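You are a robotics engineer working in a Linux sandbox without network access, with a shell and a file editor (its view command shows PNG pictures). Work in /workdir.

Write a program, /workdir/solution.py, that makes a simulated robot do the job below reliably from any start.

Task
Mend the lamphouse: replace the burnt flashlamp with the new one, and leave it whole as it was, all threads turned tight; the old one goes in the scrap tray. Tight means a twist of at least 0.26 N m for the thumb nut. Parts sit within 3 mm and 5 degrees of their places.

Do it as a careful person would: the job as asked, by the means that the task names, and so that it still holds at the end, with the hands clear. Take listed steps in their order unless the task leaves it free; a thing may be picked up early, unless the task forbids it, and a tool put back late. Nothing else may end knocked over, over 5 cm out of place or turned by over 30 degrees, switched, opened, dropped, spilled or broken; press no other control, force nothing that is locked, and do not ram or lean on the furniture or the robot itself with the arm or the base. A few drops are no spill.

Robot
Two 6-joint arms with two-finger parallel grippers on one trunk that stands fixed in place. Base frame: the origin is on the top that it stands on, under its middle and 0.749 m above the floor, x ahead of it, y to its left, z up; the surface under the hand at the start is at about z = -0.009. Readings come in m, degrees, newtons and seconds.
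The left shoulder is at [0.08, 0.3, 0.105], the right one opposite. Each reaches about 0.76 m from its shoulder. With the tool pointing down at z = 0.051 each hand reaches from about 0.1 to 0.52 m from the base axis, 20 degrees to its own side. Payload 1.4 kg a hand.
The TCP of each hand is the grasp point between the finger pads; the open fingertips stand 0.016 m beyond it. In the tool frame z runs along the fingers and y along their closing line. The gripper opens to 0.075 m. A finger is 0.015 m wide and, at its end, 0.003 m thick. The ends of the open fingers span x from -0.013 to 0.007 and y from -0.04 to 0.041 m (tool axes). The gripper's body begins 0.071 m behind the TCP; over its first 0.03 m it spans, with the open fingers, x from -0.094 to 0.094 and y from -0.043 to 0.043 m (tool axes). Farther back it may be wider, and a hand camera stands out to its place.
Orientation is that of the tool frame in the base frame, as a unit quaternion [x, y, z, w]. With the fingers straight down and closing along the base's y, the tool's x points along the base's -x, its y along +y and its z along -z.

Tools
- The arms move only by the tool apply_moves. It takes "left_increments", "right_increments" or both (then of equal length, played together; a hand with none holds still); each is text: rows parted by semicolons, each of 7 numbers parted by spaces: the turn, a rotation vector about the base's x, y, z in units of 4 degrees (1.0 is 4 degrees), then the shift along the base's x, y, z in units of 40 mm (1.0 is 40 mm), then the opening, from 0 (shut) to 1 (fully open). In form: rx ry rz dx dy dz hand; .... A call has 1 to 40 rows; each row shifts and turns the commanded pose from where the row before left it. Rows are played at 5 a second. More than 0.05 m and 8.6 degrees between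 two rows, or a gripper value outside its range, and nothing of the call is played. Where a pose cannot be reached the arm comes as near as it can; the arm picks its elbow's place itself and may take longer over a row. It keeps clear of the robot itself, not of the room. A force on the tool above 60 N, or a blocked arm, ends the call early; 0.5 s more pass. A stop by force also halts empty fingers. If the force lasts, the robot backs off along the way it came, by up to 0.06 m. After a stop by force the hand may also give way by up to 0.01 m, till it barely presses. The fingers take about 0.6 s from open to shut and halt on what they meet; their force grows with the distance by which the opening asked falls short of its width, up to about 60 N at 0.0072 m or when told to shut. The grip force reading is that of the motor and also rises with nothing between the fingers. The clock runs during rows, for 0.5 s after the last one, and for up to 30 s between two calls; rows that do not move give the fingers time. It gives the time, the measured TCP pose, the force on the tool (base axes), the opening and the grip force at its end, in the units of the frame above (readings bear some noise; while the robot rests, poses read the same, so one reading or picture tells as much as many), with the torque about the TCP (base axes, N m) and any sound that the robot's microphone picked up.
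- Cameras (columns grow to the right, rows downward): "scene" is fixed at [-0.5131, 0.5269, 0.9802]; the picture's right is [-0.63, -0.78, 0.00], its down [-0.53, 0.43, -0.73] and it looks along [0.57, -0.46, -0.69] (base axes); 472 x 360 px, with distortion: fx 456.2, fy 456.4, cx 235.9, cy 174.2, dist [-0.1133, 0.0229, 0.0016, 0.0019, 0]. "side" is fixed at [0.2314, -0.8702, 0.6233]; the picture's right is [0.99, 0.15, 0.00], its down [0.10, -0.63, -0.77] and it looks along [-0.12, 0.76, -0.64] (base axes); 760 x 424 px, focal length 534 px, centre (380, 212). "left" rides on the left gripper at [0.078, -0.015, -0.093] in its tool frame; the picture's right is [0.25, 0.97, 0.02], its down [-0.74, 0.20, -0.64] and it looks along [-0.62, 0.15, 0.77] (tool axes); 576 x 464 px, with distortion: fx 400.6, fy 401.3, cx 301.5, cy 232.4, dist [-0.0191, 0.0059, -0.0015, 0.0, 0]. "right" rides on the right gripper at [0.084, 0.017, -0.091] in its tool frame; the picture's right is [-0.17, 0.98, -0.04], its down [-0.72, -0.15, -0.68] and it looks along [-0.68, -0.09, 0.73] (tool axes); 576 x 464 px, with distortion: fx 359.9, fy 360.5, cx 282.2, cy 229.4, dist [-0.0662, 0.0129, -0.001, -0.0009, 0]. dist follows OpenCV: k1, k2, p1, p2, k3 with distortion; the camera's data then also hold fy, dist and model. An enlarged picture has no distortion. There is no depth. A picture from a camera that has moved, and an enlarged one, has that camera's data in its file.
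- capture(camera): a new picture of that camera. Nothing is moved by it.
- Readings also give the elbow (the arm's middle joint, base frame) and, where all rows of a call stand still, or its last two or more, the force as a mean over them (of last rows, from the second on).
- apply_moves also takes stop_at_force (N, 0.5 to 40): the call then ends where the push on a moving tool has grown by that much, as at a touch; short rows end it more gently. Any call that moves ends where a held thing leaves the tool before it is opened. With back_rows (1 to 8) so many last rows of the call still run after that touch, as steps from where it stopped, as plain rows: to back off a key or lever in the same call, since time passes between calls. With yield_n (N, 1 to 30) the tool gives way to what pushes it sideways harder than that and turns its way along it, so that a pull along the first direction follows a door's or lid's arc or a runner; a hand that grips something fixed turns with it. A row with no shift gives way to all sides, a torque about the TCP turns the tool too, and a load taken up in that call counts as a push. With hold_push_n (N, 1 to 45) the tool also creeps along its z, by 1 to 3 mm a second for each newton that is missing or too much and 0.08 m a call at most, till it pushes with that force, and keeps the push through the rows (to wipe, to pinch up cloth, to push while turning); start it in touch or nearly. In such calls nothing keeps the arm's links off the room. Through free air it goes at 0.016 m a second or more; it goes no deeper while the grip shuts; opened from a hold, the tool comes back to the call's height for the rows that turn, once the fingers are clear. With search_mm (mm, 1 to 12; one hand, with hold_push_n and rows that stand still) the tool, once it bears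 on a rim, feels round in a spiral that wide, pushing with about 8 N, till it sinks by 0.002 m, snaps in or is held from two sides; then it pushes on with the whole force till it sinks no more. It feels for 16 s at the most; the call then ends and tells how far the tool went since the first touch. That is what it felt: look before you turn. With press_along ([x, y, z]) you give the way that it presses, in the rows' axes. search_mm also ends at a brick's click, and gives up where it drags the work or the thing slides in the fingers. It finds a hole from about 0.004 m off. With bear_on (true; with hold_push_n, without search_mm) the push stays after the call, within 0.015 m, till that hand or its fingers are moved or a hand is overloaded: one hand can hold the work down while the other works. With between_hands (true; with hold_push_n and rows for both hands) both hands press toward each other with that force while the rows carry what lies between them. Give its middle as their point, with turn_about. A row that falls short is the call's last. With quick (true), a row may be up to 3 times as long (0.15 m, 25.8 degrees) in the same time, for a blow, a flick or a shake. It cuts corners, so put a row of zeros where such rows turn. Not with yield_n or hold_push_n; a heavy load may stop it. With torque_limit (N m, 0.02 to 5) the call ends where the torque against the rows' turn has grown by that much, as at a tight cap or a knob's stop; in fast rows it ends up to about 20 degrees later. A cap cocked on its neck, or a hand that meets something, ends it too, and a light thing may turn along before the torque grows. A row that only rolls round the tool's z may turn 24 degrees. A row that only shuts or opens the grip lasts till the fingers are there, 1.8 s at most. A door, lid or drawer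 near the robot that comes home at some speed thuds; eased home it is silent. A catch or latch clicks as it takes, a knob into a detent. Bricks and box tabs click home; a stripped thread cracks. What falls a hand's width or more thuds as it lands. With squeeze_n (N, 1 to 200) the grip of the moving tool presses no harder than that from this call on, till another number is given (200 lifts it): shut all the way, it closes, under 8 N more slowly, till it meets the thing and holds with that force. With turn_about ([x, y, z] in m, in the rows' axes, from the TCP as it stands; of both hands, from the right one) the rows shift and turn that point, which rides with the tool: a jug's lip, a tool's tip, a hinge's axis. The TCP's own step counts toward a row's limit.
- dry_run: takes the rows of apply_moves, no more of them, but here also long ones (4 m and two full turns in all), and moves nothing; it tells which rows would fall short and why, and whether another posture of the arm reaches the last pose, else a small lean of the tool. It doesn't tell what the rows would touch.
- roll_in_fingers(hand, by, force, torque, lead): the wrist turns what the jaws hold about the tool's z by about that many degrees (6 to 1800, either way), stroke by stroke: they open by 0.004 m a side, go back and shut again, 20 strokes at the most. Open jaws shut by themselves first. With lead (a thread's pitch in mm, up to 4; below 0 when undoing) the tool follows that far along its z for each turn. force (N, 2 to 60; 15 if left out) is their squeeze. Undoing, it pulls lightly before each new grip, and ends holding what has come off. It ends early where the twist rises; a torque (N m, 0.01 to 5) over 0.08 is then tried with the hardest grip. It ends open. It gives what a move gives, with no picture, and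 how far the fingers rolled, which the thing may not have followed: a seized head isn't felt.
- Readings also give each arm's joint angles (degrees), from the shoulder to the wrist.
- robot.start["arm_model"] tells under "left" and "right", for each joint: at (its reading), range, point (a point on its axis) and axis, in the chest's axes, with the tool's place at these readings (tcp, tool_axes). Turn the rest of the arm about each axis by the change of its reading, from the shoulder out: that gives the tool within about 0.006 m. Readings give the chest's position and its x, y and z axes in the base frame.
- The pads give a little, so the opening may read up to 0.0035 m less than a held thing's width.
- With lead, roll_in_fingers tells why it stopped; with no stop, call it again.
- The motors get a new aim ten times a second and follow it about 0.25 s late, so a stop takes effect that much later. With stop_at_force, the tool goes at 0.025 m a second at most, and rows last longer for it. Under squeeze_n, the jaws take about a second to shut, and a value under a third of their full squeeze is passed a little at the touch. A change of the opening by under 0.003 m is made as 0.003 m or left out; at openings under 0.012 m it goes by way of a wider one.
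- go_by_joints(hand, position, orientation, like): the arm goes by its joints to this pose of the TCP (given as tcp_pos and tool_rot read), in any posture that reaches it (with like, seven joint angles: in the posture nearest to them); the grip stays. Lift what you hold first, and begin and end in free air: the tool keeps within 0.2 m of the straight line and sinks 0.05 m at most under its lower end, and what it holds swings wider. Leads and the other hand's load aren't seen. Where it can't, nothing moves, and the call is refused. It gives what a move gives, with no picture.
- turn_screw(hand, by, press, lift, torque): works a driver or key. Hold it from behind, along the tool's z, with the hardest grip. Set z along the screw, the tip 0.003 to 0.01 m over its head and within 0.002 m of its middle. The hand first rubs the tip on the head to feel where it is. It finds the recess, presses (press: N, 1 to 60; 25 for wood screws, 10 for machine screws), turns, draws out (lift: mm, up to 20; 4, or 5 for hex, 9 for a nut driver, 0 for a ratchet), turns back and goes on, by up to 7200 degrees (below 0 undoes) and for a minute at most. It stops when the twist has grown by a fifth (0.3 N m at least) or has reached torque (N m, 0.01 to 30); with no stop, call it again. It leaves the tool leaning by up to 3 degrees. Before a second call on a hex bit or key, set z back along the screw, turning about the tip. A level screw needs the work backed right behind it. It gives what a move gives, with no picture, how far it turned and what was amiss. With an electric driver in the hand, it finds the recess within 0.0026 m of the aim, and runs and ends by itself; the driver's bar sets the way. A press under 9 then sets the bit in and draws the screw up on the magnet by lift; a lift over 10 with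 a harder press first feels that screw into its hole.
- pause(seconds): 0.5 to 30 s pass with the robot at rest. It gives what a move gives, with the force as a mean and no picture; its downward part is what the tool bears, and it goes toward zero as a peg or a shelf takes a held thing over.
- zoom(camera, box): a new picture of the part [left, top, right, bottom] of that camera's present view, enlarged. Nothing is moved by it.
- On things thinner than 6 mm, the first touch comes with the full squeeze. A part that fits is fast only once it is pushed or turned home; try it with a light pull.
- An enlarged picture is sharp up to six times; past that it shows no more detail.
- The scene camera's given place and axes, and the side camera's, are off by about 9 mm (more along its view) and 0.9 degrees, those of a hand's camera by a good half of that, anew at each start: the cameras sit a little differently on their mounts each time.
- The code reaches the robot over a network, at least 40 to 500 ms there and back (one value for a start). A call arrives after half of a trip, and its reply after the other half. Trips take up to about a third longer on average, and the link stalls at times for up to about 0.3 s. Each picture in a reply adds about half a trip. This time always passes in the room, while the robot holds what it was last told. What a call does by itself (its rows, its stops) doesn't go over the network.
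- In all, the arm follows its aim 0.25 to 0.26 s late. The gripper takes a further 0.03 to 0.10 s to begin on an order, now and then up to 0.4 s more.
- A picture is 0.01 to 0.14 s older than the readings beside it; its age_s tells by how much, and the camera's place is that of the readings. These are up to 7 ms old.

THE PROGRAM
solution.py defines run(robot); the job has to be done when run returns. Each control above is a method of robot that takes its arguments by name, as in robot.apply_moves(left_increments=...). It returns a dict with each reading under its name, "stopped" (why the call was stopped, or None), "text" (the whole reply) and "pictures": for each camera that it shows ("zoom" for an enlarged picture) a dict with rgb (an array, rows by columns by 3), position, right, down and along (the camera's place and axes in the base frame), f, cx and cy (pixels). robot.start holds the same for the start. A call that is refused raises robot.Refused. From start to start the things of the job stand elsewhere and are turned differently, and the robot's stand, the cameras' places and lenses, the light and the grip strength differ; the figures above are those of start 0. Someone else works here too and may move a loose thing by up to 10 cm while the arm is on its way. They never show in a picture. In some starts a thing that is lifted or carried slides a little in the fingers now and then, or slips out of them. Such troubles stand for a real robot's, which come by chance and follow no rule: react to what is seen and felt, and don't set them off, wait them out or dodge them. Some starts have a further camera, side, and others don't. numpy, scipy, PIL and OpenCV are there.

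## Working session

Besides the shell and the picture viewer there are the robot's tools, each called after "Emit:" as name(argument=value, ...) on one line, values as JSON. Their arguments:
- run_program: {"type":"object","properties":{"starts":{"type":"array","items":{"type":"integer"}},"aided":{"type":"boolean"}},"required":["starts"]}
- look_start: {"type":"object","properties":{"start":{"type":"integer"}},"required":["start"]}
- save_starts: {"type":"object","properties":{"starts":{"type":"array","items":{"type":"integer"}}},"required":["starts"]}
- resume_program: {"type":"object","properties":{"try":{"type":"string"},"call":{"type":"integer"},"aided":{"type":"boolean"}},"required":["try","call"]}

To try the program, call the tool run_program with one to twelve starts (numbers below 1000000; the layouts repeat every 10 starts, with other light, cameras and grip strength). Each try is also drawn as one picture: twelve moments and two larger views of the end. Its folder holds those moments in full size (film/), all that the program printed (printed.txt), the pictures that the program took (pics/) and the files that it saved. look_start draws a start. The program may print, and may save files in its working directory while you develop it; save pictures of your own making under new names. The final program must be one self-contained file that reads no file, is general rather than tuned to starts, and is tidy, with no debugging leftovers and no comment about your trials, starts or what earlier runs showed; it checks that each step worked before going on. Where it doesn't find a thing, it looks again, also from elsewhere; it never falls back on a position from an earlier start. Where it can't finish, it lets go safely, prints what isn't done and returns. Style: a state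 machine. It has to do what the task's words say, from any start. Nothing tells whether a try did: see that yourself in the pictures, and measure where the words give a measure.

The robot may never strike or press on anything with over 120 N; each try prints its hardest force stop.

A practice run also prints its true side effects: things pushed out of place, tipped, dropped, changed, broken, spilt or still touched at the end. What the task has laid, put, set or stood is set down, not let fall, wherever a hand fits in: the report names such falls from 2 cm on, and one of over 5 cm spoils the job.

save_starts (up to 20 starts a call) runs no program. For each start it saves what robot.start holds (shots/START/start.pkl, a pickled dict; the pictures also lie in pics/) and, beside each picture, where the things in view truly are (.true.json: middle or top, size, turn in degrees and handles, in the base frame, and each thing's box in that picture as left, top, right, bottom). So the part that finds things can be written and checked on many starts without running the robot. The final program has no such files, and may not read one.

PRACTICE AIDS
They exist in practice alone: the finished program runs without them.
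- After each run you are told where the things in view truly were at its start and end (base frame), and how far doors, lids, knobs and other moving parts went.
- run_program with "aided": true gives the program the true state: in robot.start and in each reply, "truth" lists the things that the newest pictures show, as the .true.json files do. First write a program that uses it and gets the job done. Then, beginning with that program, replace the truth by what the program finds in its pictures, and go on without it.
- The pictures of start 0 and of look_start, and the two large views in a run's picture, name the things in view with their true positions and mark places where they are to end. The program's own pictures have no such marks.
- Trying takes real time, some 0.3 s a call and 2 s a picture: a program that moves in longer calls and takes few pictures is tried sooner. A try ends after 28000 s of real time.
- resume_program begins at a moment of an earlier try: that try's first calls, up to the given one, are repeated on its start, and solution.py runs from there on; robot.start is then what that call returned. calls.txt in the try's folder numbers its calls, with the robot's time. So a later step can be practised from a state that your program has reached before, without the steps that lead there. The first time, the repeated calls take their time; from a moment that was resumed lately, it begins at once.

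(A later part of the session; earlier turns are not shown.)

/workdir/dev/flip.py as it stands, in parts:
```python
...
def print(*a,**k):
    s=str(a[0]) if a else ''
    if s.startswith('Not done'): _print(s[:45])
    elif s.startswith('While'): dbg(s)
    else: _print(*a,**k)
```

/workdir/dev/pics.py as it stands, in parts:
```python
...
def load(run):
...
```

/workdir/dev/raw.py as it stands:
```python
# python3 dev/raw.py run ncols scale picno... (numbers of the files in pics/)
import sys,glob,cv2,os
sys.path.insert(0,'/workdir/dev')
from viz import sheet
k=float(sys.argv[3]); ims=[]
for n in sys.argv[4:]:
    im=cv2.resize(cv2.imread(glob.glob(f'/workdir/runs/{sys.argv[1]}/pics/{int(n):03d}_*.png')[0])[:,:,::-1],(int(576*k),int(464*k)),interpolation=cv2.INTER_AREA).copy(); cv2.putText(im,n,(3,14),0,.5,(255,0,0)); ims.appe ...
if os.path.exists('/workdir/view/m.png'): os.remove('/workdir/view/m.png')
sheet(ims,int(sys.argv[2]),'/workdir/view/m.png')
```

Emit:
run_program(starts=[169,170,171,172,173,174,175,176,177,178,179,180])

```text
start 169: the program ran to its end; ended at 1437 s after 1138 calls; force stops 0; side effects: none; picture: runs/044_start169/film.png
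truly, at the start (base frame, m): lamphouse body middle [0.236, 0.177, 0.037], turned -107.0 degrees; new flashlamp middle [0.23, 0.421, 0.015], turned 56.0 degrees; reflector hood middle [0.236, 0.177, 0.045], turned -107.0 degrees; clamp plate middle [0.236, 0.177, 0.07], turned -107.0 degrees; thumb nut middle [0.262, 0.264, 0.078], turned 35.0 degrees; thumb nut middle [0.209, 0.09, 0.078], turned 35.0 degrees; scrap top [0.168, -0.105, -0.002], turned -105.0 degrees; lamp cradle middle [0.23, 0.421, 0.005], turned -124.0 degrees; leaflet middle [0.395, 0.125, 0.127], turned -105.0 degrees; scrap tray middle [0.168, -0.105, 0.007], turned -105.0 degrees; white tray middle [0.627, -0.511, 0.008], turned 103.0 degrees; leaflet middle [0.601, 0.127, 0.127], turned 75.0 degrees; grating case middle [0.732, -0.283, 0.008], turned 138.0 degrees; white flat box left front ear middle [0.696, -0.094, -0.005], turned to -0.0 degrees (shut 90.0, open 0.0); yellow coax plug middle [0.027, -0.455, 0.001], turned -105.0 degrees; white flat box inner wall middle [0.78, -0.175, -0.005], turned to 0.0 degrees (shut 90.0, open 0.0)
truly, at the end (base frame, m): lamphouse body middle [0.235, 0.177, 0.037], turned -107.0 degrees; new flashlamp middle [0.235, 0.177, 0.045], turned 73.0 degrees; reflector hood middle [0.235, 0.177, 0.045], turned -108.0 degrees; clamp plate middle [0.235, 0.176, 0.07], turned -107.0 degrees; thumb nut middle [0.262, 0.264, 0.077], turned -75.0 degrees; thumb nut middle [0.208, 0.09, 0.077], turned -28.0 degrees; burnt flashlamp middle [0.171, -0.106, 0.004], turned 75.0 degrees; scrap top [0.167, -0.104, -0.002], turned -105.0 degrees; lamp cradle middle [0.228, 0.42, 0.005], turned -123.0 degrees; yellow coax plug middle [0.027, -0.455, 0.001], turned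 -105.0 degrees; yellow coax plug middle [0.014, -0.505, 0.001], turned -105.0 degrees; yellow coax lead middle [-0.08, -0.453, -0.003]; scrap tray middle [0.167, -0.104, 0.007], turned -105.0 degrees; leaflet middle [0.395, 0.125, 0.127], turned -105.0 degrees
truly, parts that move: white flat box left front ear turns from 90 (shut) to 0 (open) degrees: -0 at the start, -0 to -0 on the way, -0 at the end; white flat box inner wall turns from 90 (shut) to 0 (open) degrees: 0 at the start, 0 to 0 on the way, 0 at the end; white flat box wall top turns from 90 (shut) to 0 (open) degrees: -0 at the start, -0 to -0 on the way, -0 at the end; white flat box left lid wing turns from 90 (shut) to 0 (open) degrees: 0 at the start, 0 to 0 on the way, 0 at the end
While trying to fit the reflector hood: the aim has moved.
The lamphouse is mended. The thumb nuts took 0.48 and 0.71 N m.

start 170: the program ran to its end; ended at 1502 s after 1102 calls; force stops 0; side effects: none; picture: runs/044_start170/film.png
truly, at the start (base frame, m): lamphouse body middle [0.197, -0.145, 0.033], turned -71.0 degrees; new flashlamp middle [0.114, 0.125, 0.012], turned 58.0 degrees; reflector hood middle [0.197, -0.145, 0.04], turned -71.0 degrees; clamp plate middle [0.197, -0.145, 0.064], turned -71.0 degrees; thumb nut middle [0.169, -0.062, 0.073], turned 103.0 degrees; thumb nut middle [0.226, -0.227, 0.072], turned -31.0 degrees; scrap top [0.269, -0.371, -0.005], turned -78.0 degrees; scrap tray middle [0.269, -0.371, 0.005], turned -78.0 degrees; leaflet middle [0.379, -0.069, 0.124], turned -81.0 degrees; leaflet middle [0.567, 0.015, 0.124], turned 99.0 degrees; lamp cradle middle [0.114, 0.125, 0.001], turned -122.0 degrees; white flat box left lid wing middle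 [0.705, 0.168, -0.007], turned to 0.0 degrees (shut 90.0, open 0.0); cage parts tray middle [0.528, 0.611, 0.008], turned -81.0 degrees; white flat box lid flap middle [0.782, 0.275, -0.007], turned to 0.0 degrees (shut 90.0, open 0.0); white flat box lid middle [0.796, 0.179, -0.007], turned to 0.0 degrees (shut 90.0, open 0.0)
truly, at the end (base frame, m): lamphouse body middle [0.201, -0.146, 0.033], turned -74.0 degrees; new flashlamp middle [0.201, -0.147, 0.04], turned 106.0 degrees; reflector hood middle [0.202, -0.146, 0.04], turned -74.0 degrees; clamp plate middle [0.201, -0.146, 0.064], turned -74.0 degrees; thumb nut middle [0.177, -0.062, 0.071], turned -127.0 degrees; thumb nut middle [0.225, -0.23, 0.071], turned 148.0 degrees; burnt flashlamp middle [0.266, -0.372, 0.001], turned 102.0 degrees; scrap top [0.266, -0.371, -0.005], turned -78.0 degrees; scrap tray middle [0.266, -0.371, 0.005], turned -78.0 degrees; yellow coax plug middle [0.273, -0.747, -0.002], turned -81.0 degrees; yellow coax lead middle [0.174, -0.788, -0.006]; lamp cradle middle [0.113, 0.127, 0.001], turned -122.0 degrees; yellow coax plug middle [0.281, -0.798, -0.002], turned -81.0 degrees; cage parts tray middle [0.528, 0.611, 0.008], turned -81.0 degrees
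truly, parts that move: white flat box left lid wing turns from 90 (shut) to 0 (open) degrees: 0 at the start, 0 to 0 on the way, 0 at the end; white flat box lid flap turns from 90 (shut) to 0 (open) degrees: 0 at the start, 0 to 0 on the way, 0 at the end; white flat box lid turns from 90 (shut) to 0 (open) degrees: 0 at the start, 0 to 0 on the way, 0 at the end; white flat box left front ear turns from 90 (shut) to 0 (open) degrees: -0 at the start, -0 to -0 on the way, -0 at the end
While trying to tighten the first thumb nut: the lamphouse doesn't stay put as the first thumb nut is turned.
The lamphouse is mended. The thumb nuts took 0.59 and 0.55 N m.

start 171: the program ran to its end; ended at 1649 s after 1440 calls; force stops 0; side effects: none; picture: runs/044_start171/film.png
truly, at the start (base frame, m): lamphouse body middle [0.182, 0.236, 0.028], turned -112.0 degrees; new flashlamp middle [0.244, 0.429, 0.009], turned 28.0 degrees; reflector hood middle [0.182, 0.236, 0.035], turned -112.0 degrees; clamp plate middle [0.182, 0.236, 0.057], turned -112.0 degrees; thumb nut middle [0.211, 0.309, 0.063], turned -112.0 degrees; thumb nut middle [0.152, 0.163, 0.064], turned 12.0 degrees; scrap top [0.163, -0.085, -0.006], turned -101.0 degrees; leaflet middle [0.378, 0.164, 0.123], turned -102.0 degrees; lamp cradle middle [0.244, 0.428, 0.0], turned -152.0 degrees; leaflet middle [0.584, 0.177, 0.123], turned 78.0 degrees; white tray middle [0.669, -0.435, 0.004], turned 78.0 degrees; scrap tray middle [0.163, -0.085, 0.004], turned -101.0 degrees; grating case middle [0.742, -0.183, 0.004], turned 161.0 degrees; white flat box left front ear middle [0.69, -0.039, -0.008], turned to -0.0 degrees (shut 90.0, open 0.0)
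truly, at the end (base frame, m): lamphouse body middle [0.183, 0.234, 0.028], turned -112.0 degrees; reflector hood middle [0.183, 0.235, 0.035], turned -112.0 degrees; clamp plate middle [0.183, 0.234, 0.056], turned -112.0 degrees; thumb nut middle [0.212, 0.307, 0.063], turned 100.0 degrees; thumb nut middle [0.153, 0.161, 0.063], turned 81.0 degrees; burnt flashlamp middle [0.164, -0.087, 0.0], turned -101.0 degrees; scrap top [0.161, -0.084, -0.006], turned -101.0 degrees; lamp cradle middle [0.243, 0.431, 0.0], turned -152.0 degrees; yellow coax plug middle [0.04, -0.433, -0.002], turned -102.0 degrees; yellow coax plug middle [0.029, -0.483, -0.002], turned -102.0 degrees; yellow coax lead middle [-0.067, -0.437, -0.007]; leaflet middle [0.378, 0.164, 0.123], turned -102.0 degrees; scrap tray middle [0.161, -0.084, 0.004], turned -101.0 degrees
truly, parts that move: white flat box left front ear turns from 90 (shut) to 0 (open) degrees: -0 at the start, -0 to -0 on the way, -0 at the end; white flat box inner wall turns from 90 (shut) to 0 (open) degrees: 0 at the start, 0 to 0 on the way, 0 at the end; white flat box left lid wing turns from 90 (shut) to 0 (open) degrees: 0 at the start, 0 to 0 on the way, 0 at the end
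While trying to tighten the first thumb nut: the lamphouse doesn't stay put as the first thumb nut is turned.
While trying to tighten the second thumb nut: the lamphouse doesn't stay put as the second thumb nut is turned.
The lamphouse is mended. The thumb nuts took 0.67 and 0.43 N m.

start 172: the program ran to its end; ended at 1408 s after 1178 calls; force stops 0; side effects: none; picture: runs/044_start172/film.png
truly, at the start (base frame, m): lamphouse body middle [0.153, 0.0, 0.036], turned -82.0 degrees; new flashlamp middle [0.186, 0.252, 0.015], turned 129.0 degrees; reflector hood middle [0.153, 0.0, 0.044], turned -82.0 degrees; clamp plate middle [0.153, 0.0, 0.068], turned -82.0 degrees; thumb nut middle [0.14, 0.089, 0.078], turned -164.0 degrees; thumb nut middle [0.166, -0.088, 0.077], turned 45.0 degrees; scrap top [0.239, -0.321, -0.002], turned -78.0 degrees; lamp cradle middle [0.187, 0.252, 0.004], turned -51.0 degrees; scrap tray middle [0.239, -0.321, 0.007], turned -78.0 degrees; leaflet middle [0.353, -0.034, 0.127], turned -81.0 degrees; leaflet middle [0.541, 0.052, 0.127], turned 99.0 degrees; yellow coax plug middle [0.252, -0.712, 0.001], turned -81.0 degrees; cage parts tray middle [0.443, 0.607, 0.012], turned -112.0 degrees; yellow coax plug middle [0.26, -0.763, 0.001], turned -81.0 degrees; white flat box left lid wing middle [0.677, 0.206, -0.005], turned to 0.0 degrees (shut 90.0, open 0.0); yellow coax lead middle [0.154, -0.754, -0.003]
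truly, at the end (base frame, m): lamphouse body middle [0.153, 0.0, 0.036], turned -82.0 degrees; new flashlamp middle [0.152, 0.0, 0.044], turned 98.0 degrees; reflector hood middle [0.153, 0.0, 0.044], turned -82.0 degrees; clamp plate middle [0.153, 0.0, 0.068], turned -82.0 degrees; thumb nut middle [0.14, 0.089, 0.076], turned -108.0 degrees; thumb nut middle [0.165, -0.088, 0.076], turned -127.0 degrees; burnt flashlamp middle [0.242, -0.321, 0.004], turned -77.0 degrees; scrap top [0.239, -0.321, -0.002], turned -78.0 degrees; scrap tray middle [0.239, -0.321, 0.007], turned -78.0 degrees; lamp cradle middle [0.186, 0.251, 0.004], turned -51.0 degrees; yellow coax plug middle [0.252, -0.712, 0.001], turned -81.0 degrees; yellow coax lead middle [0.154, -0.754, -0.003]; yellow coax plug middle [0.26, -0.763, 0.001], turned -81.0 degrees; cage parts tray middle [0.443, 0.607, 0.012], turned -112.0 degrees; cage plate middle [0.183, 0.871, 0.0], turned -87.0 degrees
truly, parts that move: white flat box left lid wing turns from 90 (shut) to 0 (open) degrees: 0 at the start, 0 to 0 on the way, 0 at the end; white flat box lid flap turns from 90 (shut) to 0 (open) degrees: 0 at the start, 0 to 0 on the way, 0 at the end; white flat box left front ear turns from 90 (shut) to 0 (open) degrees: -0 at the start, -0 to -0 on the way, -0 at the end; white flat box left side turns from 90 (shut) to 0 (open) degrees: -0 at the start, -0 to -0 on the way, -0 at the end
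The lamphouse is mended. The thumb nuts took 0.56 and 0.61 N m.

start 173: the program ran to its end; ended at 1289 s after 1082 calls; force stops 0; side effects: none; picture: runs/044_start173/film.png
truly, at the start (base frame, m): lamphouse body middle [0.16, 0.123, 0.04], turned -100.0 degrees; new flashlamp middle [0.212, 0.374, 0.018], turned 72.0 degrees; reflector hood middle [0.16, 0.123, 0.048], turned -100.0 degrees; clamp plate middle [0.16, 0.123, 0.073], turned -100.0 degrees; thumb nut middle [0.175, 0.213, 0.082], turned 171.0 degrees; thumb nut middle [0.145, 0.033, 0.08], turned -100.0 degrees; scrap top [0.18, -0.135, 0.0], turned -96.0 degrees; lamp cradle middle [0.213, 0.374, 0.007], turned -108.0 degrees; leaflet middle [0.389, 0.102, 0.129], turned -101.0 degrees; scrap tray middle [0.18, -0.135, 0.01], turned -96.0 degrees; leaflet middle [0.595, 0.117, 0.129], turned 79.0 degrees; white flat box left front ear middle [0.703, -0.098, -0.002], turned to -0.0 degrees (shut 90.0, open 0.0); white tray middle [0.67, -0.544, 0.011], turned 52.0 degrees; grating case middle [0.774, -0.256, 0.011], turned -160.0 degrees; yellow coax plug middle [0.057, -0.498, 0.003], turned -101.0 degrees; white flat box inner wall middle [0.792, -0.174, -0.002], turned to 0.0 degrees (shut 90.0, open 0.0)
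truly, at the end (base frame, m): lamphouse body middle [0.16, 0.123, 0.04], turned -100.0 degrees; new flashlamp middle [0.16, 0.123, 0.048], turned -100.0 degrees; reflector hood middle [0.16, 0.124, 0.048], turned -100.0 degrees; clamp plate middle [0.161, 0.123, 0.073], turned -99.0 degrees; thumb nut middle [0.175, 0.214, 0.08], turned -93.0 degrees; thumb nut middle [0.145, 0.033, 0.08], turned -39.0 degrees; burnt flashlamp middle [0.189, -0.136, 0.007], turned -97.0 degrees; scrap top [0.178, -0.134, 0.0], turned -97.0 degrees; yellow coax plug middle [0.057, -0.498, 0.003], turned -101.0 degrees; lamp cradle middle [0.213, 0.374, 0.007], turned -108.0 degrees; yellow coax plug middle [0.047, -0.549, 0.003], turned -101.0 degrees; yellow coax lead middle [-0.05, -0.503, -0.001]; scrap tray middle [0.178, -0.134, 0.01], turned -97.0 degrees; leaflet middle [0.389, 0.102, 0.129], turned -101.0 degrees
truly, parts that move: white flat box left front ear turns from 90 (shut) to 0 (open) degrees: -0 at the start, -0 to -0 on the way, -0 at the end; white flat box inner wall turns from 90 (shut) to 0 (open) degrees: 0 at the start, 0 to 0 on the way, 0 at the end; white flat box left lid wing turns from 90 (shut) to 0 (open) degrees: 0 at the start, 0 to 0 on the way, 0 at the end; white flat box lid flap turns from 90 (shut) to 0 (open) degrees: 0 at the start, 0 to 0 on the way, 0 at the end
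While trying to screw on the second thumb nut: the aim has moved.
The lamphouse is mended. The thumb nuts took 0.70 and 0.58 N m.

start 174: the program ran to its end; ended at 1398 s after 1139 calls; force stops 0; side effects: none; picture: runs/044_start174/film.png
truly, at the start (base frame, m): 
truly, at the end (base frame, m): lamphouse body middle [0.209, 0.114, 0.035], turned -104.0 degrees; new flashlamp middle [0.209, 0.114, 0.042], turned -104.0 degrees; reflector hood middle [0.21, 0.115, 0.042], turned -103.0 degrees; clamp plate middle [0.209, 0.114, 0.064], turned -103.0 degrees; thumb nut middle [0.228, 0.193, 0.07], turned 60.0 degrees; thumb nut middle [0.19, 0.035, 0.07], turned 28.0 degrees; burnt flashlamp middle [0.189, -0.206, 0.006], turned -95.0 degrees; scrap top [0.187, -0.205, 0.0], turned -94.0 degrees; yellow coax plug middle [0.076, -0.575, 0.003], turned -100.0 degrees; lamp cradle middle [0.276, 0.338, 0.006], turned -102.0 degrees; yellow coax plug middle [0.067, -0.626, 0.003], turned -100.0 degrees; yellow coax lead middle [-0.03, -0.583, -0.001]; scrap tray middle [0.187, -0.205, 0.009], turned -94.0 degrees
While trying to tighten the first thumb nut: the lamphouse doesn't stay put as the first thumb nut is turned.
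The lamphouse is mended. The thumb nuts took 0.46 and 0.60 N m.

start 175: the program ran to its end; ended at 1994 s after 1227 calls; force stops 0; side effects: none; picture: runs/044_start175/film.png
truly, at the start (base frame, m): lamphouse body middle [0.186, 0.088, 0.034], turned -91.0 degrees; new flashlamp middle [0.187, 0.361, 0.015], turned 99.0 degrees; reflector hood middle [0.186, 0.088, 0.041], turned -91.0 degrees; clamp plate middle [0.186, 0.089, 0.063], turned -91.0 degrees; thumb nut middle [0.188, 0.169, 0.069], turned -91.0 degrees; thumb nut middle [0.185, 0.008, 0.07], turned 151.0 degrees; scrap top [0.206, -0.189, 0.0], turned -92.0 degrees; lamp cradle middle [0.187, 0.361, 0.005], turned -81.0 degrees; scrap tray middle [0.206, -0.189, 0.01], turned -92.0 degrees; leaflet middle [0.378, 0.084, 0.128], turned -92.0 degrees; leaflet middle [0.579, 0.13, 0.128], turned 88.0 degrees; yellow coax plug middle [0.144, -0.561, 0.003], turned -92.0 degrees; white flat box left front ear middle [0.72, -0.065, -0.003], turned to -0.0 degrees (shut 90.0, open 0.0); white tray middle [0.765, -0.458, 0.011], turned 88.0 degrees; yellow coax plug middle [0.142, -0.613, 0.003], turned -92.0 degrees
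truly, at the end (base frame, m): lamphouse body middle [0.185, 0.087, 0.034], turned -97.0 degrees; new flashlamp middle [0.185, 0.087, 0.041], turned -97.0 degrees; reflector hood middle [0.186, 0.088, 0.041], turned -97.0 degrees; clamp plate middle [0.186, 0.087, 0.063], turned -97.0 degrees; thumb nut middle [0.195, 0.167, 0.07], turned 4.0 degrees; thumb nut middle [0.175, 0.008, 0.069], turned 105.0 degrees; burnt flashlamp middle [0.203, -0.189, 0.006], turned -92.0 degrees; scrap top [0.206, -0.189, 0.0], turned -92.0 degrees; yellow coax plug middle [0.144, -0.561, 0.003], turned -92.0 degrees; lamp cradle middle [0.183, 0.36, 0.005], turned -81.0 degrees; yellow coax plug middle [0.142, -0.613, 0.003], turned -92.0 degrees; yellow coax lead middle [0.04, -0.583, -0.002]; scrap tray middle [0.206, -0.189, 0.01], turned -92.0 degrees; leaflet middle [0.378, 0.084, 0.128], turned -92.0 degrees
truly, parts that move: white flat box left front ear turns from 90 (shut) to 0 (open) degrees: -0 at the start, -0 to -0 on the way, -0 at the end
While trying to tighten the first thumb nut: the lamphouse doesn't stay put as the first thumb nut is turned.
The lamphouse is mended. The thumb nuts took 0.62 and 0.47 N m.

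start 176: the program ran to its end; ended at 1212 s after 1039 calls; force stops 0; side effects: none; picture: runs/044_start176/film.png
truly, at the start (base frame, m): lamphouse body middle [0.231, 0.127, 0.038], turned -105.0 degrees; new flashlamp middle [0.25, 0.413, 0.016], turned 79.0 degrees; reflector hood middle [0.231, 0.127, 0.046], turned -105.0 degrees; clamp plate middle [0.231, 0.127, 0.071], turned -105.0 degrees; thumb nut middle [0.254, 0.215, 0.078], turned -105.0 degrees; thumb nut middle [0.208, 0.039, 0.079], turned -126.0 degrees; scrap top [0.189, -0.157, -0.001], turned -94.0 degrees; lamp cradle middle [0.251, 0.412, 0.006], turned -101.0 degrees; leaflet middle [0.395, 0.089, 0.127], turned -101.0 degrees; scrap tray middle [0.189, -0.157, 0.009], turned -94.0 degrees; leaflet middle [0.6, 0.105, 0.127], turned 79.0 degrees; white flat box left front ear middle [0.71, -0.109, -0.004], turned to -0.0 degrees (shut 90.0, open 0.0); grating case middle [0.783, -0.252, 0.008], turned 172.0 degrees; white tray middle [0.742, -0.517, 0.011], turned 112.0 degrees; white flat box inner wall middle [0.799, -0.185, -0.004], turned to 0.0 degrees (shut 90.0, open 0.0)
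truly, at the end (base frame, m): lamphouse body middle [0.231, 0.127, 0.038], turned -105.0 degrees; new flashlamp middle [0.231, 0.127, 0.046], turned -105.0 degrees; reflector hood middle [0.231, 0.126, 0.046], turned -105.0 degrees; clamp plate middle [0.231, 0.126, 0.071], turned -105.0 degrees; thumb nut middle [0.253, 0.215, 0.078], turned -135.0 degrees; thumb nut middle [0.208, 0.039, 0.078], turned 60.0 degrees; burnt flashlamp middle [0.189, -0.154, 0.005], turned -94.0 degrees; scrap top [0.189, -0.157, -0.001], turned -94.0 degrees; yellow coax plug middle [0.067, -0.513, 0.002], turned -101.0 degrees; lamp cradle middle [0.25, 0.413, 0.006], turned -101.0 degrees; yellow coax plug middle [0.057, -0.564, 0.002], turned -101.0 degrees; yellow coax lead middle [-0.04, -0.519, -0.003]; scrap tray middle [0.189, -0.157, 0.009], turned -94.0 degrees
truly, parts that move: white flat box left front ear turns from 90 (shut) to 0 (open) degrees: -0 at the start, -0 to -0 on the way, -0 at the end; white flat box inner wall turns from 90 (shut) to 0 (open) degrees: 0 at the start, 0 to 0 on the way, 0 at the end; white flat box wall top turns from 90 (shut) to 0 (open) degrees: -0 at the start, -0 to -0 on the way, -0 at the end
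The lamphouse is mended. The thumb nuts took 0.56 and 0.51 N m.

start 177: the program ran to its end; ended at 1654 s after 1087 calls; force stops 0; side effects: none; picture: runs/044_start177/film.png
truly, at the start (base frame, m): lamphouse body middle [0.135, 0.062, 0.032], turned -102.0 degrees; new flashlamp middle [0.196, 0.397, 0.011], turned 110.0 degrees; reflector hood middle [0.135, 0.062, 0.04], turned -102.0 degrees; clamp plate middle [0.135, 0.062, 0.064], turned -102.0 degrees; thumb nut middle [0.154, 0.147, 0.071], turned -102.0 degrees; thumb nut middle [0.116, -0.024, 0.072], turned 102.0 degrees; scrap top [0.207, -0.234, -0.005], turned -93.0 degrees; lamp cradle middle [0.196, 0.396, 0.001], turned -70.0 degrees; scrap tray middle [0.207, -0.234, 0.005], turned -93.0 degrees; leaflet middle [0.373, 0.061, 0.123], turned -91.0 degrees; leaflet middle [0.573, 0.112, 0.123], turned 89.0 degrees; white tray middle [0.773, -0.471, 0.007], turned 89.0 degrees; grating case middle [0.814, -0.25, 0.005], turned 125.0 degrees
truly, at the end (base frame, m): lamphouse body middle [0.134, 0.062, 0.032], turned -103.0 degrees; new flashlamp middle [0.134, 0.061, 0.04], turned -103.0 degrees; reflector hood middle [0.135, 0.061, 0.04], turned -103.0 degrees; clamp plate middle [0.135, 0.061, 0.064], turned -103.0 degrees; thumb nut middle [0.153, 0.147, 0.071], turned 127.0 degrees; thumb nut middle [0.115, -0.023, 0.071], turned 102.0 degrees; burnt flashlamp middle [0.206, -0.235, 0.001], turned -93.0 degrees; scrap top [0.205, -0.235, -0.005], turned -93.0 degrees; lamp cradle middle [0.194, 0.396, 0.001], turned -70.0 degrees; yellow coax plug middle [0.155, -0.59, -0.002], turned -91.0 degrees; yellow coax plug middle [0.154, -0.642, -0.002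], turned -91.0 degrees; yellow coax lead middle [0.051, -0.614, -0.007]; scrap tray middle [0.205, -0.235, 0.005], turned -93.0 degrees
truly, parts that move: white flat box left front ear turns from 90 (shut) to 0 (open) degrees: -0 at the start, -0 to -0 on the way, -0 at the end; white flat box left lid wing turns from 90 (shut) to 0 (open) degrees: 0 at the start, 0 to 0 on the way, 0 at the end
The lamphouse is mended. The thumb nuts took 0.50 and 0.48 N m.

start 178: the program ran to its end; ended at 1311 s after 1131 calls; force stops 0; side effects: none; picture: runs/044_start178/film.png
truly, at the start (base frame, m): lamphouse body middle [0.207, 0.04, 0.037], turned -103.0 degrees; new flashlamp middle [0.285, 0.358, 0.017], turned 132.0 degrees; reflector hood middle [0.207, 0.04, 0.044], turned -103.0 degrees; clamp plate middle [0.207, 0.04, 0.067], turned -103.0 degrees; thumb nut middle [0.226, 0.122, 0.076], turned 125.0 degrees; thumb nut middle [0.187, -0.042, 0.075], turned 174.0 degrees; scrap top [0.198, -0.227, 0.001], turned -91.0 degrees; lamp cradle middle [0.285, 0.358, 0.007], turned -48.0 degrees; scrap tray middle [0.198, -0.227, 0.011], turned -91.0 degrees; leaflet middle [0.381, 0.045, 0.13], turned -96.0 degrees; leaflet middle [0.584, 0.08, 0.13], turned 84.0 degrees; grating case middle [0.807, -0.316, 0.01], turned 129.0 degrees; yellow coax plug middle [0.109, -0.585, 0.004], turned -96.0 degrees; white flat box inner wall middle [0.809, -0.191, -0.002], turned to 0.0 degrees (shut 90.0, open 0.0)
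truly, at the end (base frame, m): lamphouse body middle [0.205, 0.041, 0.037], turned -104.0 degrees; new flashlamp middle [0.205, 0.041, 0.044], turned -104.0 degrees; reflector hood middle [0.205, 0.04, 0.044], turned -104.0 degrees; clamp plate middle [0.205, 0.041, 0.067], turned -104.0 degrees; thumb nut middle [0.225, 0.123, 0.074], turned 117.0 degrees; thumb nut middle [0.185, -0.041, 0.074], turned 168.0 degrees; burnt flashlamp middle [0.198, -0.228, 0.007], turned -91.0 degrees; scrap top [0.199, -0.227, 0.001], turned -91.0 degrees; yellow coax plug middle [0.109, -0.585, 0.004], turned -96.0 degrees; lamp cradle middle [0.282, 0.356, 0.007], turned -49.0 degrees; yellow coax plug middle [0.104, -0.636, 0.004], turned -96.0 degrees; yellow coax lead middle [0.003, -0.6, 0.0]; scrap tray middle [0.199, -0.227, 0.011], turned -91.0 degrees
truly, parts that move: white flat box inner wall turns from 90 (shut) to 0 (open) degrees: 0 at the start, 0 to 0 on the way, 0 at the end; white flat box left front ear turns from 90 (shut) to 0 (open) degrees: -0 at the start, -0 to -0 on the way, -0 at the end; white flat box left side turns from 90 (shut) to 0 (open) degrees: -0 at the start, -0 to -0 on the way, -0 at the end; white flat box left lid wing turns from 90 (shut) to 0 (open) degrees: 0 at the start, 0 to 0 on the way, 0 at the end
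The lamphouse is mended. The thumb nuts took 0.47 and 0.49 N m.

start 179: the program ran to its end; ended at 1287 s after 1030 calls; force stops 0; side effects: none; picture: runs/044_start179/film.png
truly, at the start (base frame, m): lamphouse body middle [0.236, 0.177, 0.037], turned -107.0 degrees; new flashlamp middle [0.23, 0.421, 0.015], turned 56.0 degrees; reflector hood middle [0.236, 0.177, 0.045], turned -107.0 degrees; clamp plate middle [0.236, 0.177, 0.07], turned -107.0 degrees; thumb nut middle [0.262, 0.264, 0.078], turned 35.0 degrees; thumb nut middle [0.209, 0.09, 0.078], turned 35.0 degrees; scrap top [0.168, -0.105, -0.002], turned -105.0 degrees; lamp cradle middle [0.23, 0.421, 0.005], turned -124.0 degrees; leaflet middle [0.395, 0.125, 0.127], turned -105.0 degrees; scrap tray middle [0.168, -0.105, 0.007], turned -105.0 degrees; white tray middle [0.627, -0.511, 0.008], turned 103.0 degrees; leaflet middle [0.601, 0.127, 0.127], turned 75.0 degrees; grating case middle [0.732, -0.283, 0.008], turned 138.0 degrees; white flat box left front ear middle [0.696, -0.094, -0.005], turned to -0.0 degrees (shut 90.0, open 0.0); yellow coax plug middle [0.027, -0.455, 0.001], turned -105.0 degrees; white flat box inner wall middle [0.78, -0.175, -0.005], turned to 0.0 degrees (shut 90.0, open 0.0)
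truly, at the end (base frame, m): lamphouse body middle [0.233, 0.177, 0.037], turned -108.0 degrees; reflector hood middle [0.234, 0.178, 0.045], turned -108.0 degrees; clamp plate middle [0.233, 0.177, 0.07], turned -108.0 degrees; thumb nut middle [0.262, 0.264, 0.077], turned 61.0 degrees; thumb nut middle [0.205, 0.091, 0.077], turned -31.0 degrees; burnt flashlamp middle [0.167, -0.103, 0.004], turned 75.0 degrees; scrap top [0.168, -0.105, -0.002], turned -105.0 degrees; lamp cradle middle [0.228, 0.42, 0.005], turned -124.0 degrees; yellow coax plug middle [0.027, -0.455, 0.001], turned -105.0 degrees; yellow coax plug middle [0.014, -0.505, 0.001], turned -105.0 degrees; scrap tray middle [0.168, -0.105, 0.007], turned -105.0 degrees; leaflet middle [0.395, 0.125, 0.127], turned -105.0 degrees
truly, parts that move: white flat box left front ear turns from 90 (shut) to 0 (open) degrees: -0 at the start, -0 to -0 on the way, -0 at the end; white flat box inner wall turns from 90 (shut) to 0 (open) degrees: 0 at the start, 0 to 0 on the way, 0 at the end; white flat box wall top turns from 90 (shut) to 0 (open) degrees: -0 at the start, -0 to -0 on the way, -0 at the end
While trying to fit the reflector hood: the left hand was stopped: stopped in row 7 (left hand): the held thing left the tool; the commanded pose is now the measured one.
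The lamphouse is mended. The thumb nuts took 0.66 and 0.79 N m.

start 180: the program ran to its end; ended at 1315 s after 1148 calls; force stops 0; side effects: none; picture: runs/044_start180/film.png
truly, at the start (base frame, m): lamphouse body middle [0.197, -0.145, 0.033], turned -71.0 degrees; new flashlamp middle [0.114, 0.125, 0.012], turned 58.0 degrees; reflector hood middle [0.197, -0.145, 0.04], turned -71.0 degrees; clamp plate middle [0.197, -0.145, 0.064], turned -71.0 degrees; thumb nut middle [0.169, -0.062, 0.073], turned 103.0 degrees; thumb nut middle [0.226, -0.227, 0.072], turned -31.0 degrees; scrap top [0.269, -0.371, -0.005], turned -78.0 degrees; scrap tray middle [0.269, -0.371, 0.005], turned -78.0 degrees; leaflet middle [0.379, -0.069, 0.124], turned -81.0 degrees; leaflet middle [0.567, 0.015, 0.124], turned 99.0 degrees; lamp cradle middle [0.114, 0.125, 0.001], turned -122.0 degrees; white flat box left lid wing middle [0.705, 0.168, -0.007], turned to 0.0 degrees (shut 90.0, open 0.0); cage parts tray middle [0.528, 0.611, 0.008], turned -81.0 degrees; white flat box lid flap middle [0.782, 0.275, -0.007], turned to 0.0 degrees (shut 90.0, open 0.0); white flat box left back ear middle [0.711, 0.062, -0.007], turned to 0.0 degrees (shut 90.0, open 0.0); white flat box lid middle [0.796, 0.179, -0.007], turned to 0.0 degrees (shut 90.0, open 0.0)
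truly, at the end (base frame, m): lamphouse body middle [0.197, -0.145, 0.033], turned -71.0 degrees; new flashlamp middle [0.198, -0.145, 0.04], turned 109.0 degrees; reflector hood middle [0.198, -0.145, 0.04], turned -71.0 degrees; clamp plate middle [0.198, -0.144, 0.064], turned -71.0 degrees; thumb nut middle [0.169, -0.062, 0.071], turned -175.0 degrees; thumb nut middle [0.225, -0.227, 0.071], turned -161.0 degrees; burnt flashlamp middle [0.268, -0.371, 0.001], turned 102.0 degrees; scrap top [0.268, -0.371, -0.005], turned -78.0 degrees; scrap tray middle [0.268, -0.371, 0.005], turned -78.0 degrees; yellow coax plug middle [0.273, -0.747, -0.002], turned -81.0 degrees; yellow coax lead middle [0.174, -0.788, -0.006]; lamp cradle middle [0.114, 0.125, 0.001], turned -122.0 degrees; yellow coax plug middle [0.281, -0.798, -0.002], turned -81.0 degrees; cage parts tray middle [0.528, 0.611, 0.008], turned -81.0 degrees
truly, parts that move: white flat box left lid wing turns from 90 (shut) to 0 (open) degrees: 0 at the start, 0 to 0 on the way, 0 at the end; white flat box lid flap turns from 90 (shut) to 0 (open) degrees: 0 at the start, 0 to 0 on the way, 0 at the end; white flat box left back ear turns from 90 (shut) to 0 (open) degrees: 0 at the start, 0 to 0 on the way, 0 at the end; white flat box lid turns from 90 (shut) to 0 (open) degrees: 0 at the start, 0 to 0 on the way, 0 at the end; white flat box left front ear turns from 90 (shut) to 0 (open) degrees: -0 at the start, -0 to -0 on the way, -0 at the end
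The lamphouse is mended. The thumb nuts took 0.57 and 0.57 N m.
```

```bash
cd /workdir; cmp solution.py builds/final_v9.py && cmp solution.py runs/044_start180/solution.py && echo same
python3 - <<'E'
import json,glob
for s in (5,15,25,35):
    f=glob.glob(f'shots/{s}/pics/*scene.true.json')[0]
    print(s,[(t['name'],t['centre'],t['foot_top_z'],t['yaw']) for t in json.load(open(f))['things'] if t['name'] in('thumb nut','clamp plate')])
E
grep -n -A32 'def try_nuts' solution.py; grep -n -A48 'def draw_to' solution.py; grep -n '^TIGHT\|^SNUG' solution.py
for s in 171 179; do python3 dev/raw.py 044_start$s 8 0.4 $(ls runs/044_start$s/pics | grep png | sort -n | cut -d_ -f1 | awk '$1+0>500 && $1+0<720' | awk 'NR%2'); mv view/m.png view/lamp$s.png; done
```

```text
same
5 [('clamp plate', [0.186, 0.089, 0.063], [0.054, 0.072], -91.0), ('thumb nut', [0.188, 0.169, 0.069], [0.062, 0.077], -91.0), ('thumb nut', [0.185, 0.008, 0.07], [0.063, 0.078], 151.0)]
15 [('clamp plate', [0.186, 0.089, 0.063], [0.054, 0.072], -91.0), ('thumb nut', [0.188, 0.169, 0.069], [0.062, 0.077], -91.0), ('thumb nut', [0.185, 0.008, 0.07], [0.063, 0.078], 151.0)]
25 [('clamp plate', [0.186, 0.089, 0.063], [0.054, 0.072], -91.0), ('thumb nut', [0.188, 0.169, 0.069], [0.062, 0.077], -91.0), ('thumb nut', [0.185, 0.008, 0.07], [0.063, 0.078], 151.0)]
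35 [('clamp plate', [0.186, 0.089, 0.063], [0.054, 0.072], -91.0), ('thumb nut', [0.188, 0.169, 0.069], [0.062, 0.077], -91.0), ('thumb nut', [0.185, 0.008, 0.07], [0.063, 0.078], 151.0)]
2437:    def try_nuts(self):
2438-        """Goes from nut to nut till they give no more, since tightening the one can ease the other."""
2439-        for count, nut in enumerate(3 * self.room.nuts):
2440-            if self.tighten(nut, TIGHT) < 28 * DEG and count:
2441-                return
2442-        raise Trouble("the thumb nuts keep giving")
2443-
2444-    def look_over(self):
2445-        for part in (self.room.old_lamp, self.room.plate):
2446-            self.hands.refind(self.eyes.nearest_arm(part.pose()[:3, 3]), part)
2447-        self.set_straight()
2448-        for part in (self.room.plate, *self.room.nuts):
2449-            if not self.seated(part):
2450-                raise Trouble(f"the {part.name} doesn't sit right")
2451-
2452-    def withdraw(self):
2453-        for arm in self.room.arms:
2454-            self.room.rest(arm)
2455-
2456-    def raise_hands(self):
2457-        """Takes the hands up. After a second failure, it has them set aside what they hold."""
2458-        self.room.bracing = None
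2459-        for arm in self.room.arms:
2460-            if arm.held and not self.hands.holding(arm, arm.held):
2461-                self.hands.seek(arm)
2462-            else:
2463-                self.hands.back_off(arm)
2464-            if arm.held and self.failures > 1:
2465-                self.hands.set_aside(arm)
2466-
2467-    def empty_hands(self):
2468-        for arm in self.room.arms:
2469-            if arm.held:
2286:    def draw_to(self, wanted):
2287-        """Turns the nut on in small steps till the twist is as wanted, or nearly so where things slip.
2288-
2289-        Tells how far that was, and the twist."""
2290-        twists, turned = [SNUG], 0
2291-        while len(twists) < 150 and (np.array(twists) > 0.28).sum() < 30:
2292-            bearing_down = max(twists[-2:]) > 0.1
2293-            step = min(self.wind_up(-1), (5 if bearing_down else 8) * DEG)
2294-            self.turn(-step, self.ballast * bearing_down)
2295-            twists, turned = twists + [self.twist()], turned + step
2296-            if twists[-1] < 0.14 and not bearing_down:
2297-                self.idle.append(self.torques())
2298-            self.check_stand()
2299-            enough = min(wanted, 0.36) if self.ballast or (np.array(twists) > 0.28).sum() > 12 else wanted
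2300-            confirmed = len(twists) > 2 and twists[-2] > enough - 0.1
2301-            if twists[-1] > (enough if confirmed else wanted + 0.15):
2302-                return turned, twists[-1]
2303-        raise Trouble(f"the {self.nut.name} doesn't get tight")
2304-
2305-    def let_go(self):
2306-        """Takes the hands off, and tells how high the nut is seen to stand."""
2307-        eyes = self.hands.eyes
2308-        self.hands.release(self.arm, self.nut)
2309-        self.nut.doubt((0, 0, 0.5), 0)
2310-        seen = eyes.look(self.arm, self.nut)
2311-        if self.helper:
2312-            self.room.rest(self.arm)
2313-            self.room.bracing = None
2314-            self.helper.let_go()
2315-        if not (seen or eyes.inspect(self.arm, self.nut)):
2316-            raise Trouble(f"the {self.nut.name} isn't seen on its stud")
2317-        return self.height()
2318-
2319-
2320-# ----------------------------------------------------------------------------- the job
2321-
2322-class Job:
2323-    """The state machine. A state does one step, checks it and names the next state."""
2324-
2325-    TRIES = 5
2326-    STATES = [
2327-        ("find the things", lambda job, room: job.survey()),
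2328-        ("loosen the first thumb nut", lambda job, room: job.loosen(room.nuts[0])),
2329-        ("loosen the second thumb nut", lambda job, room: job.loosen(room.nuts[1])),
2330-        ("take off the second thumb nut", lambda job, room: job.take_off(room.nuts[1])),
2331-        ("take off the first thumb nut", lambda job, room: job.take_off(room.nuts[0])),
2332-        ("lift off the clamp plate", lambda job, room: job.lift_off(room.plate)),
2333-        ("lift off the reflector hood", lambda job, room: job.lift_off(room.hood)),
2334-        ("lay the burnt flashlamp in the scrap tray", lambda job, room: job.scrap()),
2114:SNUG = 0.18
2115:TIGHT = 0.42
```

View /workdir/view/lamp171.png

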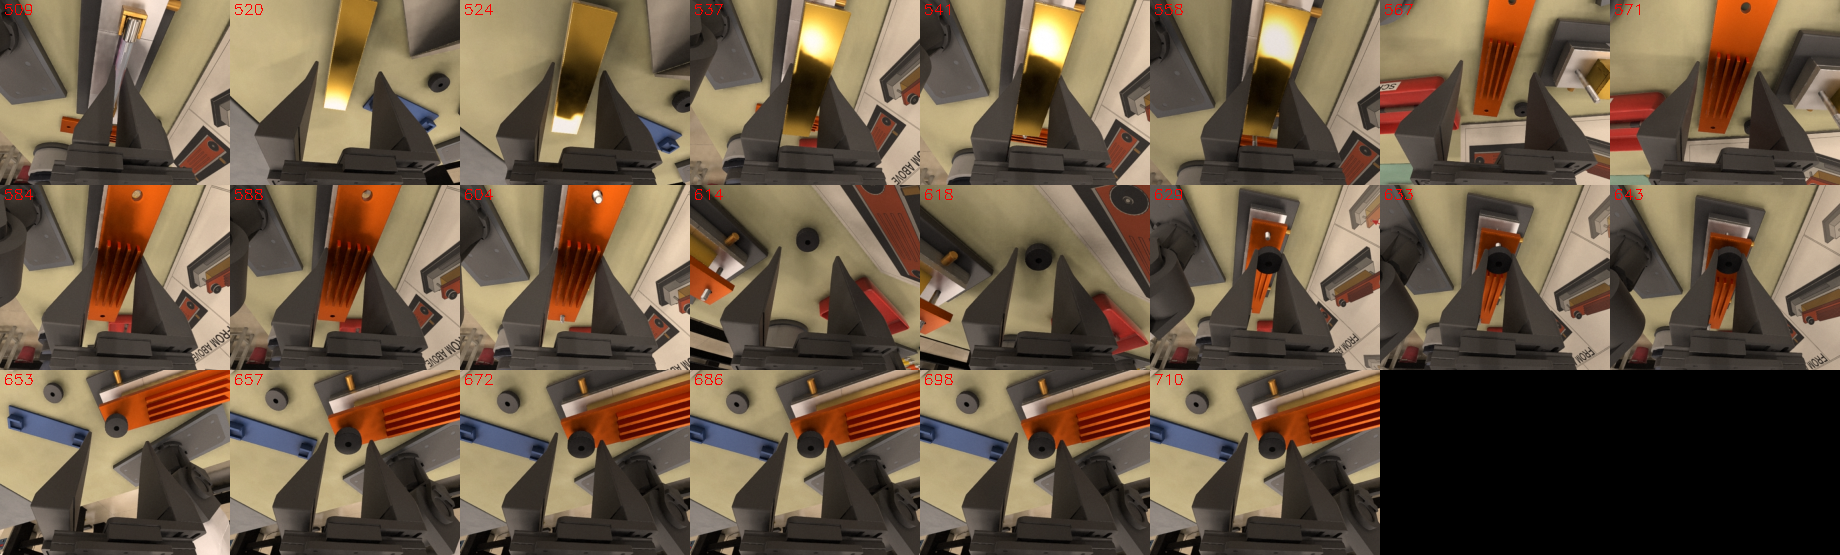

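View /workdir/view/lamp179.png

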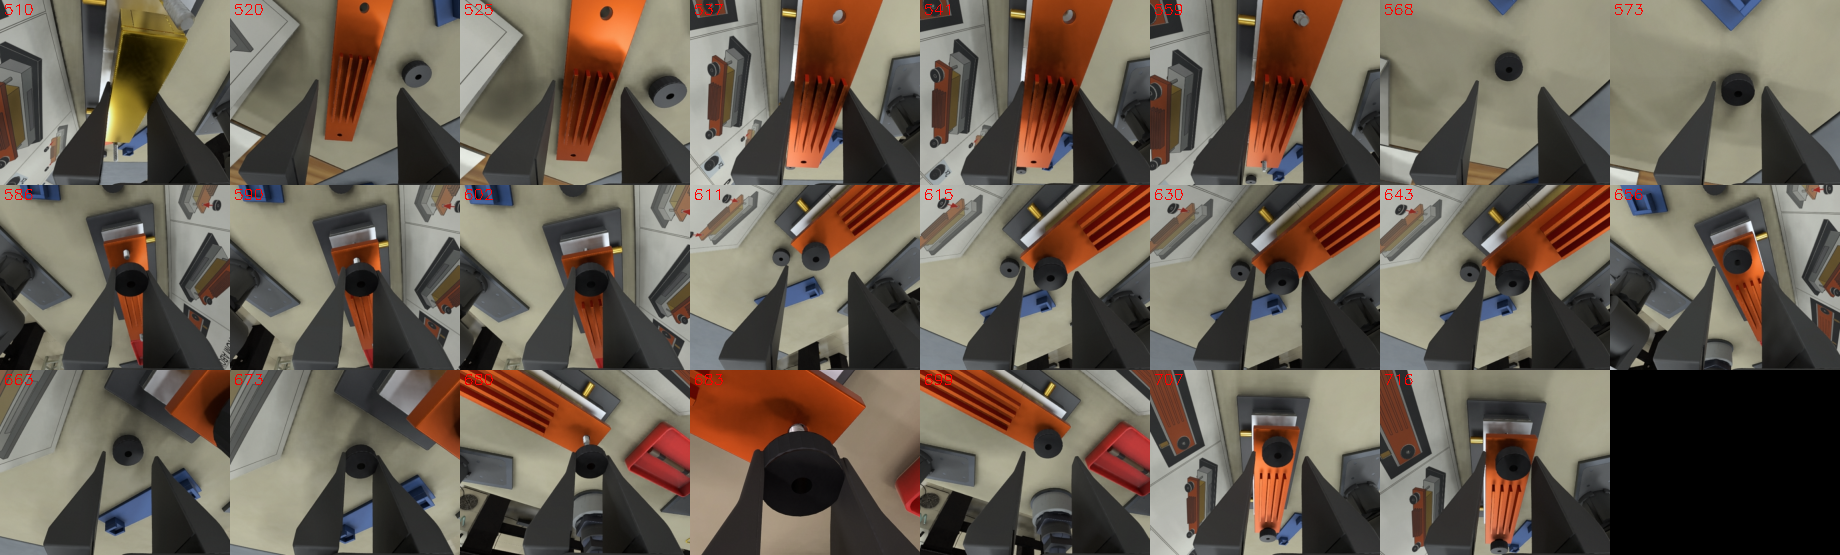

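```bash
cd /workdir; cmp solution.py builds/final_v9.py && echo same; python3 dev/raw.py 044_start179 6 0.5 $(ls runs/044_start179/pics | grep png | sort -n | cut -d_ -f1 | awk '$1+0<=512' | tail -18); mv view/m.png view/early179.png; tail -4 runs/044_start175/calls.txt; grep -n -A26 '    def tighten' solution.py; grep -n -A14 '    def twist' solution.py; grep -n -A22 '    def check_stand' solution.py
```

```text
same
1224 1983.3 s capture
1225 1984.7 s dry_run
1226 1992.3 s apply_moves
1227 1993.4 s go_by_joints
2429:    def tighten(self, nut, twist):
2430-        """Tells how far the nut had to be turned."""
2431-        spanner = self.spanner(nut)
2432-        turned, self.twists[nut] = spanner.draw_to(twist)
2433-        if spanner.let_go() > 0.002:
2434-            raise Trouble(f"the {nut.name} doesn't bear on the clamp plate")
2435-        return turned
2436-
2437-    def try_nuts(self):
2438-        """Goes from nut to nut till they give no more, since tightening the one can ease the other."""
2439-        for count, nut in enumerate(3 * self.room.nuts):
2440-            if self.tighten(nut, TIGHT) < 28 * DEG and count:
2441-                return
2442-        raise Trouble("the thumb nuts keep giving")
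2443-
2444-    def look_over(self):
2445-        for part in (self.room.old_lamp, self.room.plate):
2446-            self.hands.refind(self.eyes.nearest_arm(part.pose()[:3, 3]), part)
2447-        self.set_straight()
2448-        for part in (self.room.plate, *self.room.nuts):
2449-            if not self.seated(part):
2450-                raise Trouble(f"the {part.name} doesn't sit right")
2451-
2452-    def withdraw(self):
2453-        for arm in self.room.arms:
2454-            self.room.rest(arm)
2455-
2274:    def twist(self):
2275-        """The twist beyond that of a nut that runs freely."""
2276-        return np.mean(self.torques() - np.median(self.idle, 0))
2277-
2278-    def run_down(self, height):
2279-        """Runs the nut down its thread till it stands that high above the clamp plate, or meets resistance."""
2280-        for _ in range(int(11 * TURN / (self.high - self.low))):
2281-            stroke = self.wind_up(-1)
2282-            by = np.clip((self.height() - height) / PITCH * TURN, 2 * DEG, stroke)
2283-            if self.turn(-by, push=2, torque_limit=0.2) or self.height() < height + 0.0001:
2284-                return
2285-
2286-    def draw_to(self, wanted):
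2287-        """Turns the nut on in small steps till the twist is as wanted, or nearly so where things slip.
2288-
2240:    def check_stand(self):
2241-        """Looks whether the lamphouse has stood the twist."""
2242-        seen = any(self.hands.eyes.look(self.arm, thing) for thing in (self.room.plate, self.room.body))
2243-        if not seen or abs(self.swing()) > (8 if self.helper else 2.5) * DEG:
2244-            self.room.slippery = True
2245-            self.room.needs_both |= self.ballast > 0
2246-            raise Trouble(f"the lamphouse doesn't stay put as the {self.nut.name} is turned")
2247-
2248-    def loosen(self):
2249-        for step in (6 * DEG, 8 * DEG, 12 * DEG, 14 * DEG):
2250-            self.turn(min(self.wind_up(1), step), self.ballast)
2251-            self.check_stand()
2252-
2253-    def undo(self):
2254-        """Turns the nut off its thread, and ends holding it above the stud."""
2255-        arm, nut, pull = self.arm, self.nut, 7
2256-        for _ in range(int(14 * TURN / (self.high - self.low))):
2257-            self.turn(self.wind_up(1))
2258-            if self.height() > THREAD - 0.0004 and self.hands.holding(arm, nut):
2259-                on_stud, pull = arm.pose(), min(pull + 1.5 * (self.high - self.low) / TURN, 15)
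2260-                if self.hands.draw_up(arm, 0.004, pull):
2261-                    nut.base = raised(nut.base, (arm.pose() - on_stud)[2, 3])
2262-                    self.hands.adopt(arm, nut, spin(EZ, self.angle), self.hold)
```

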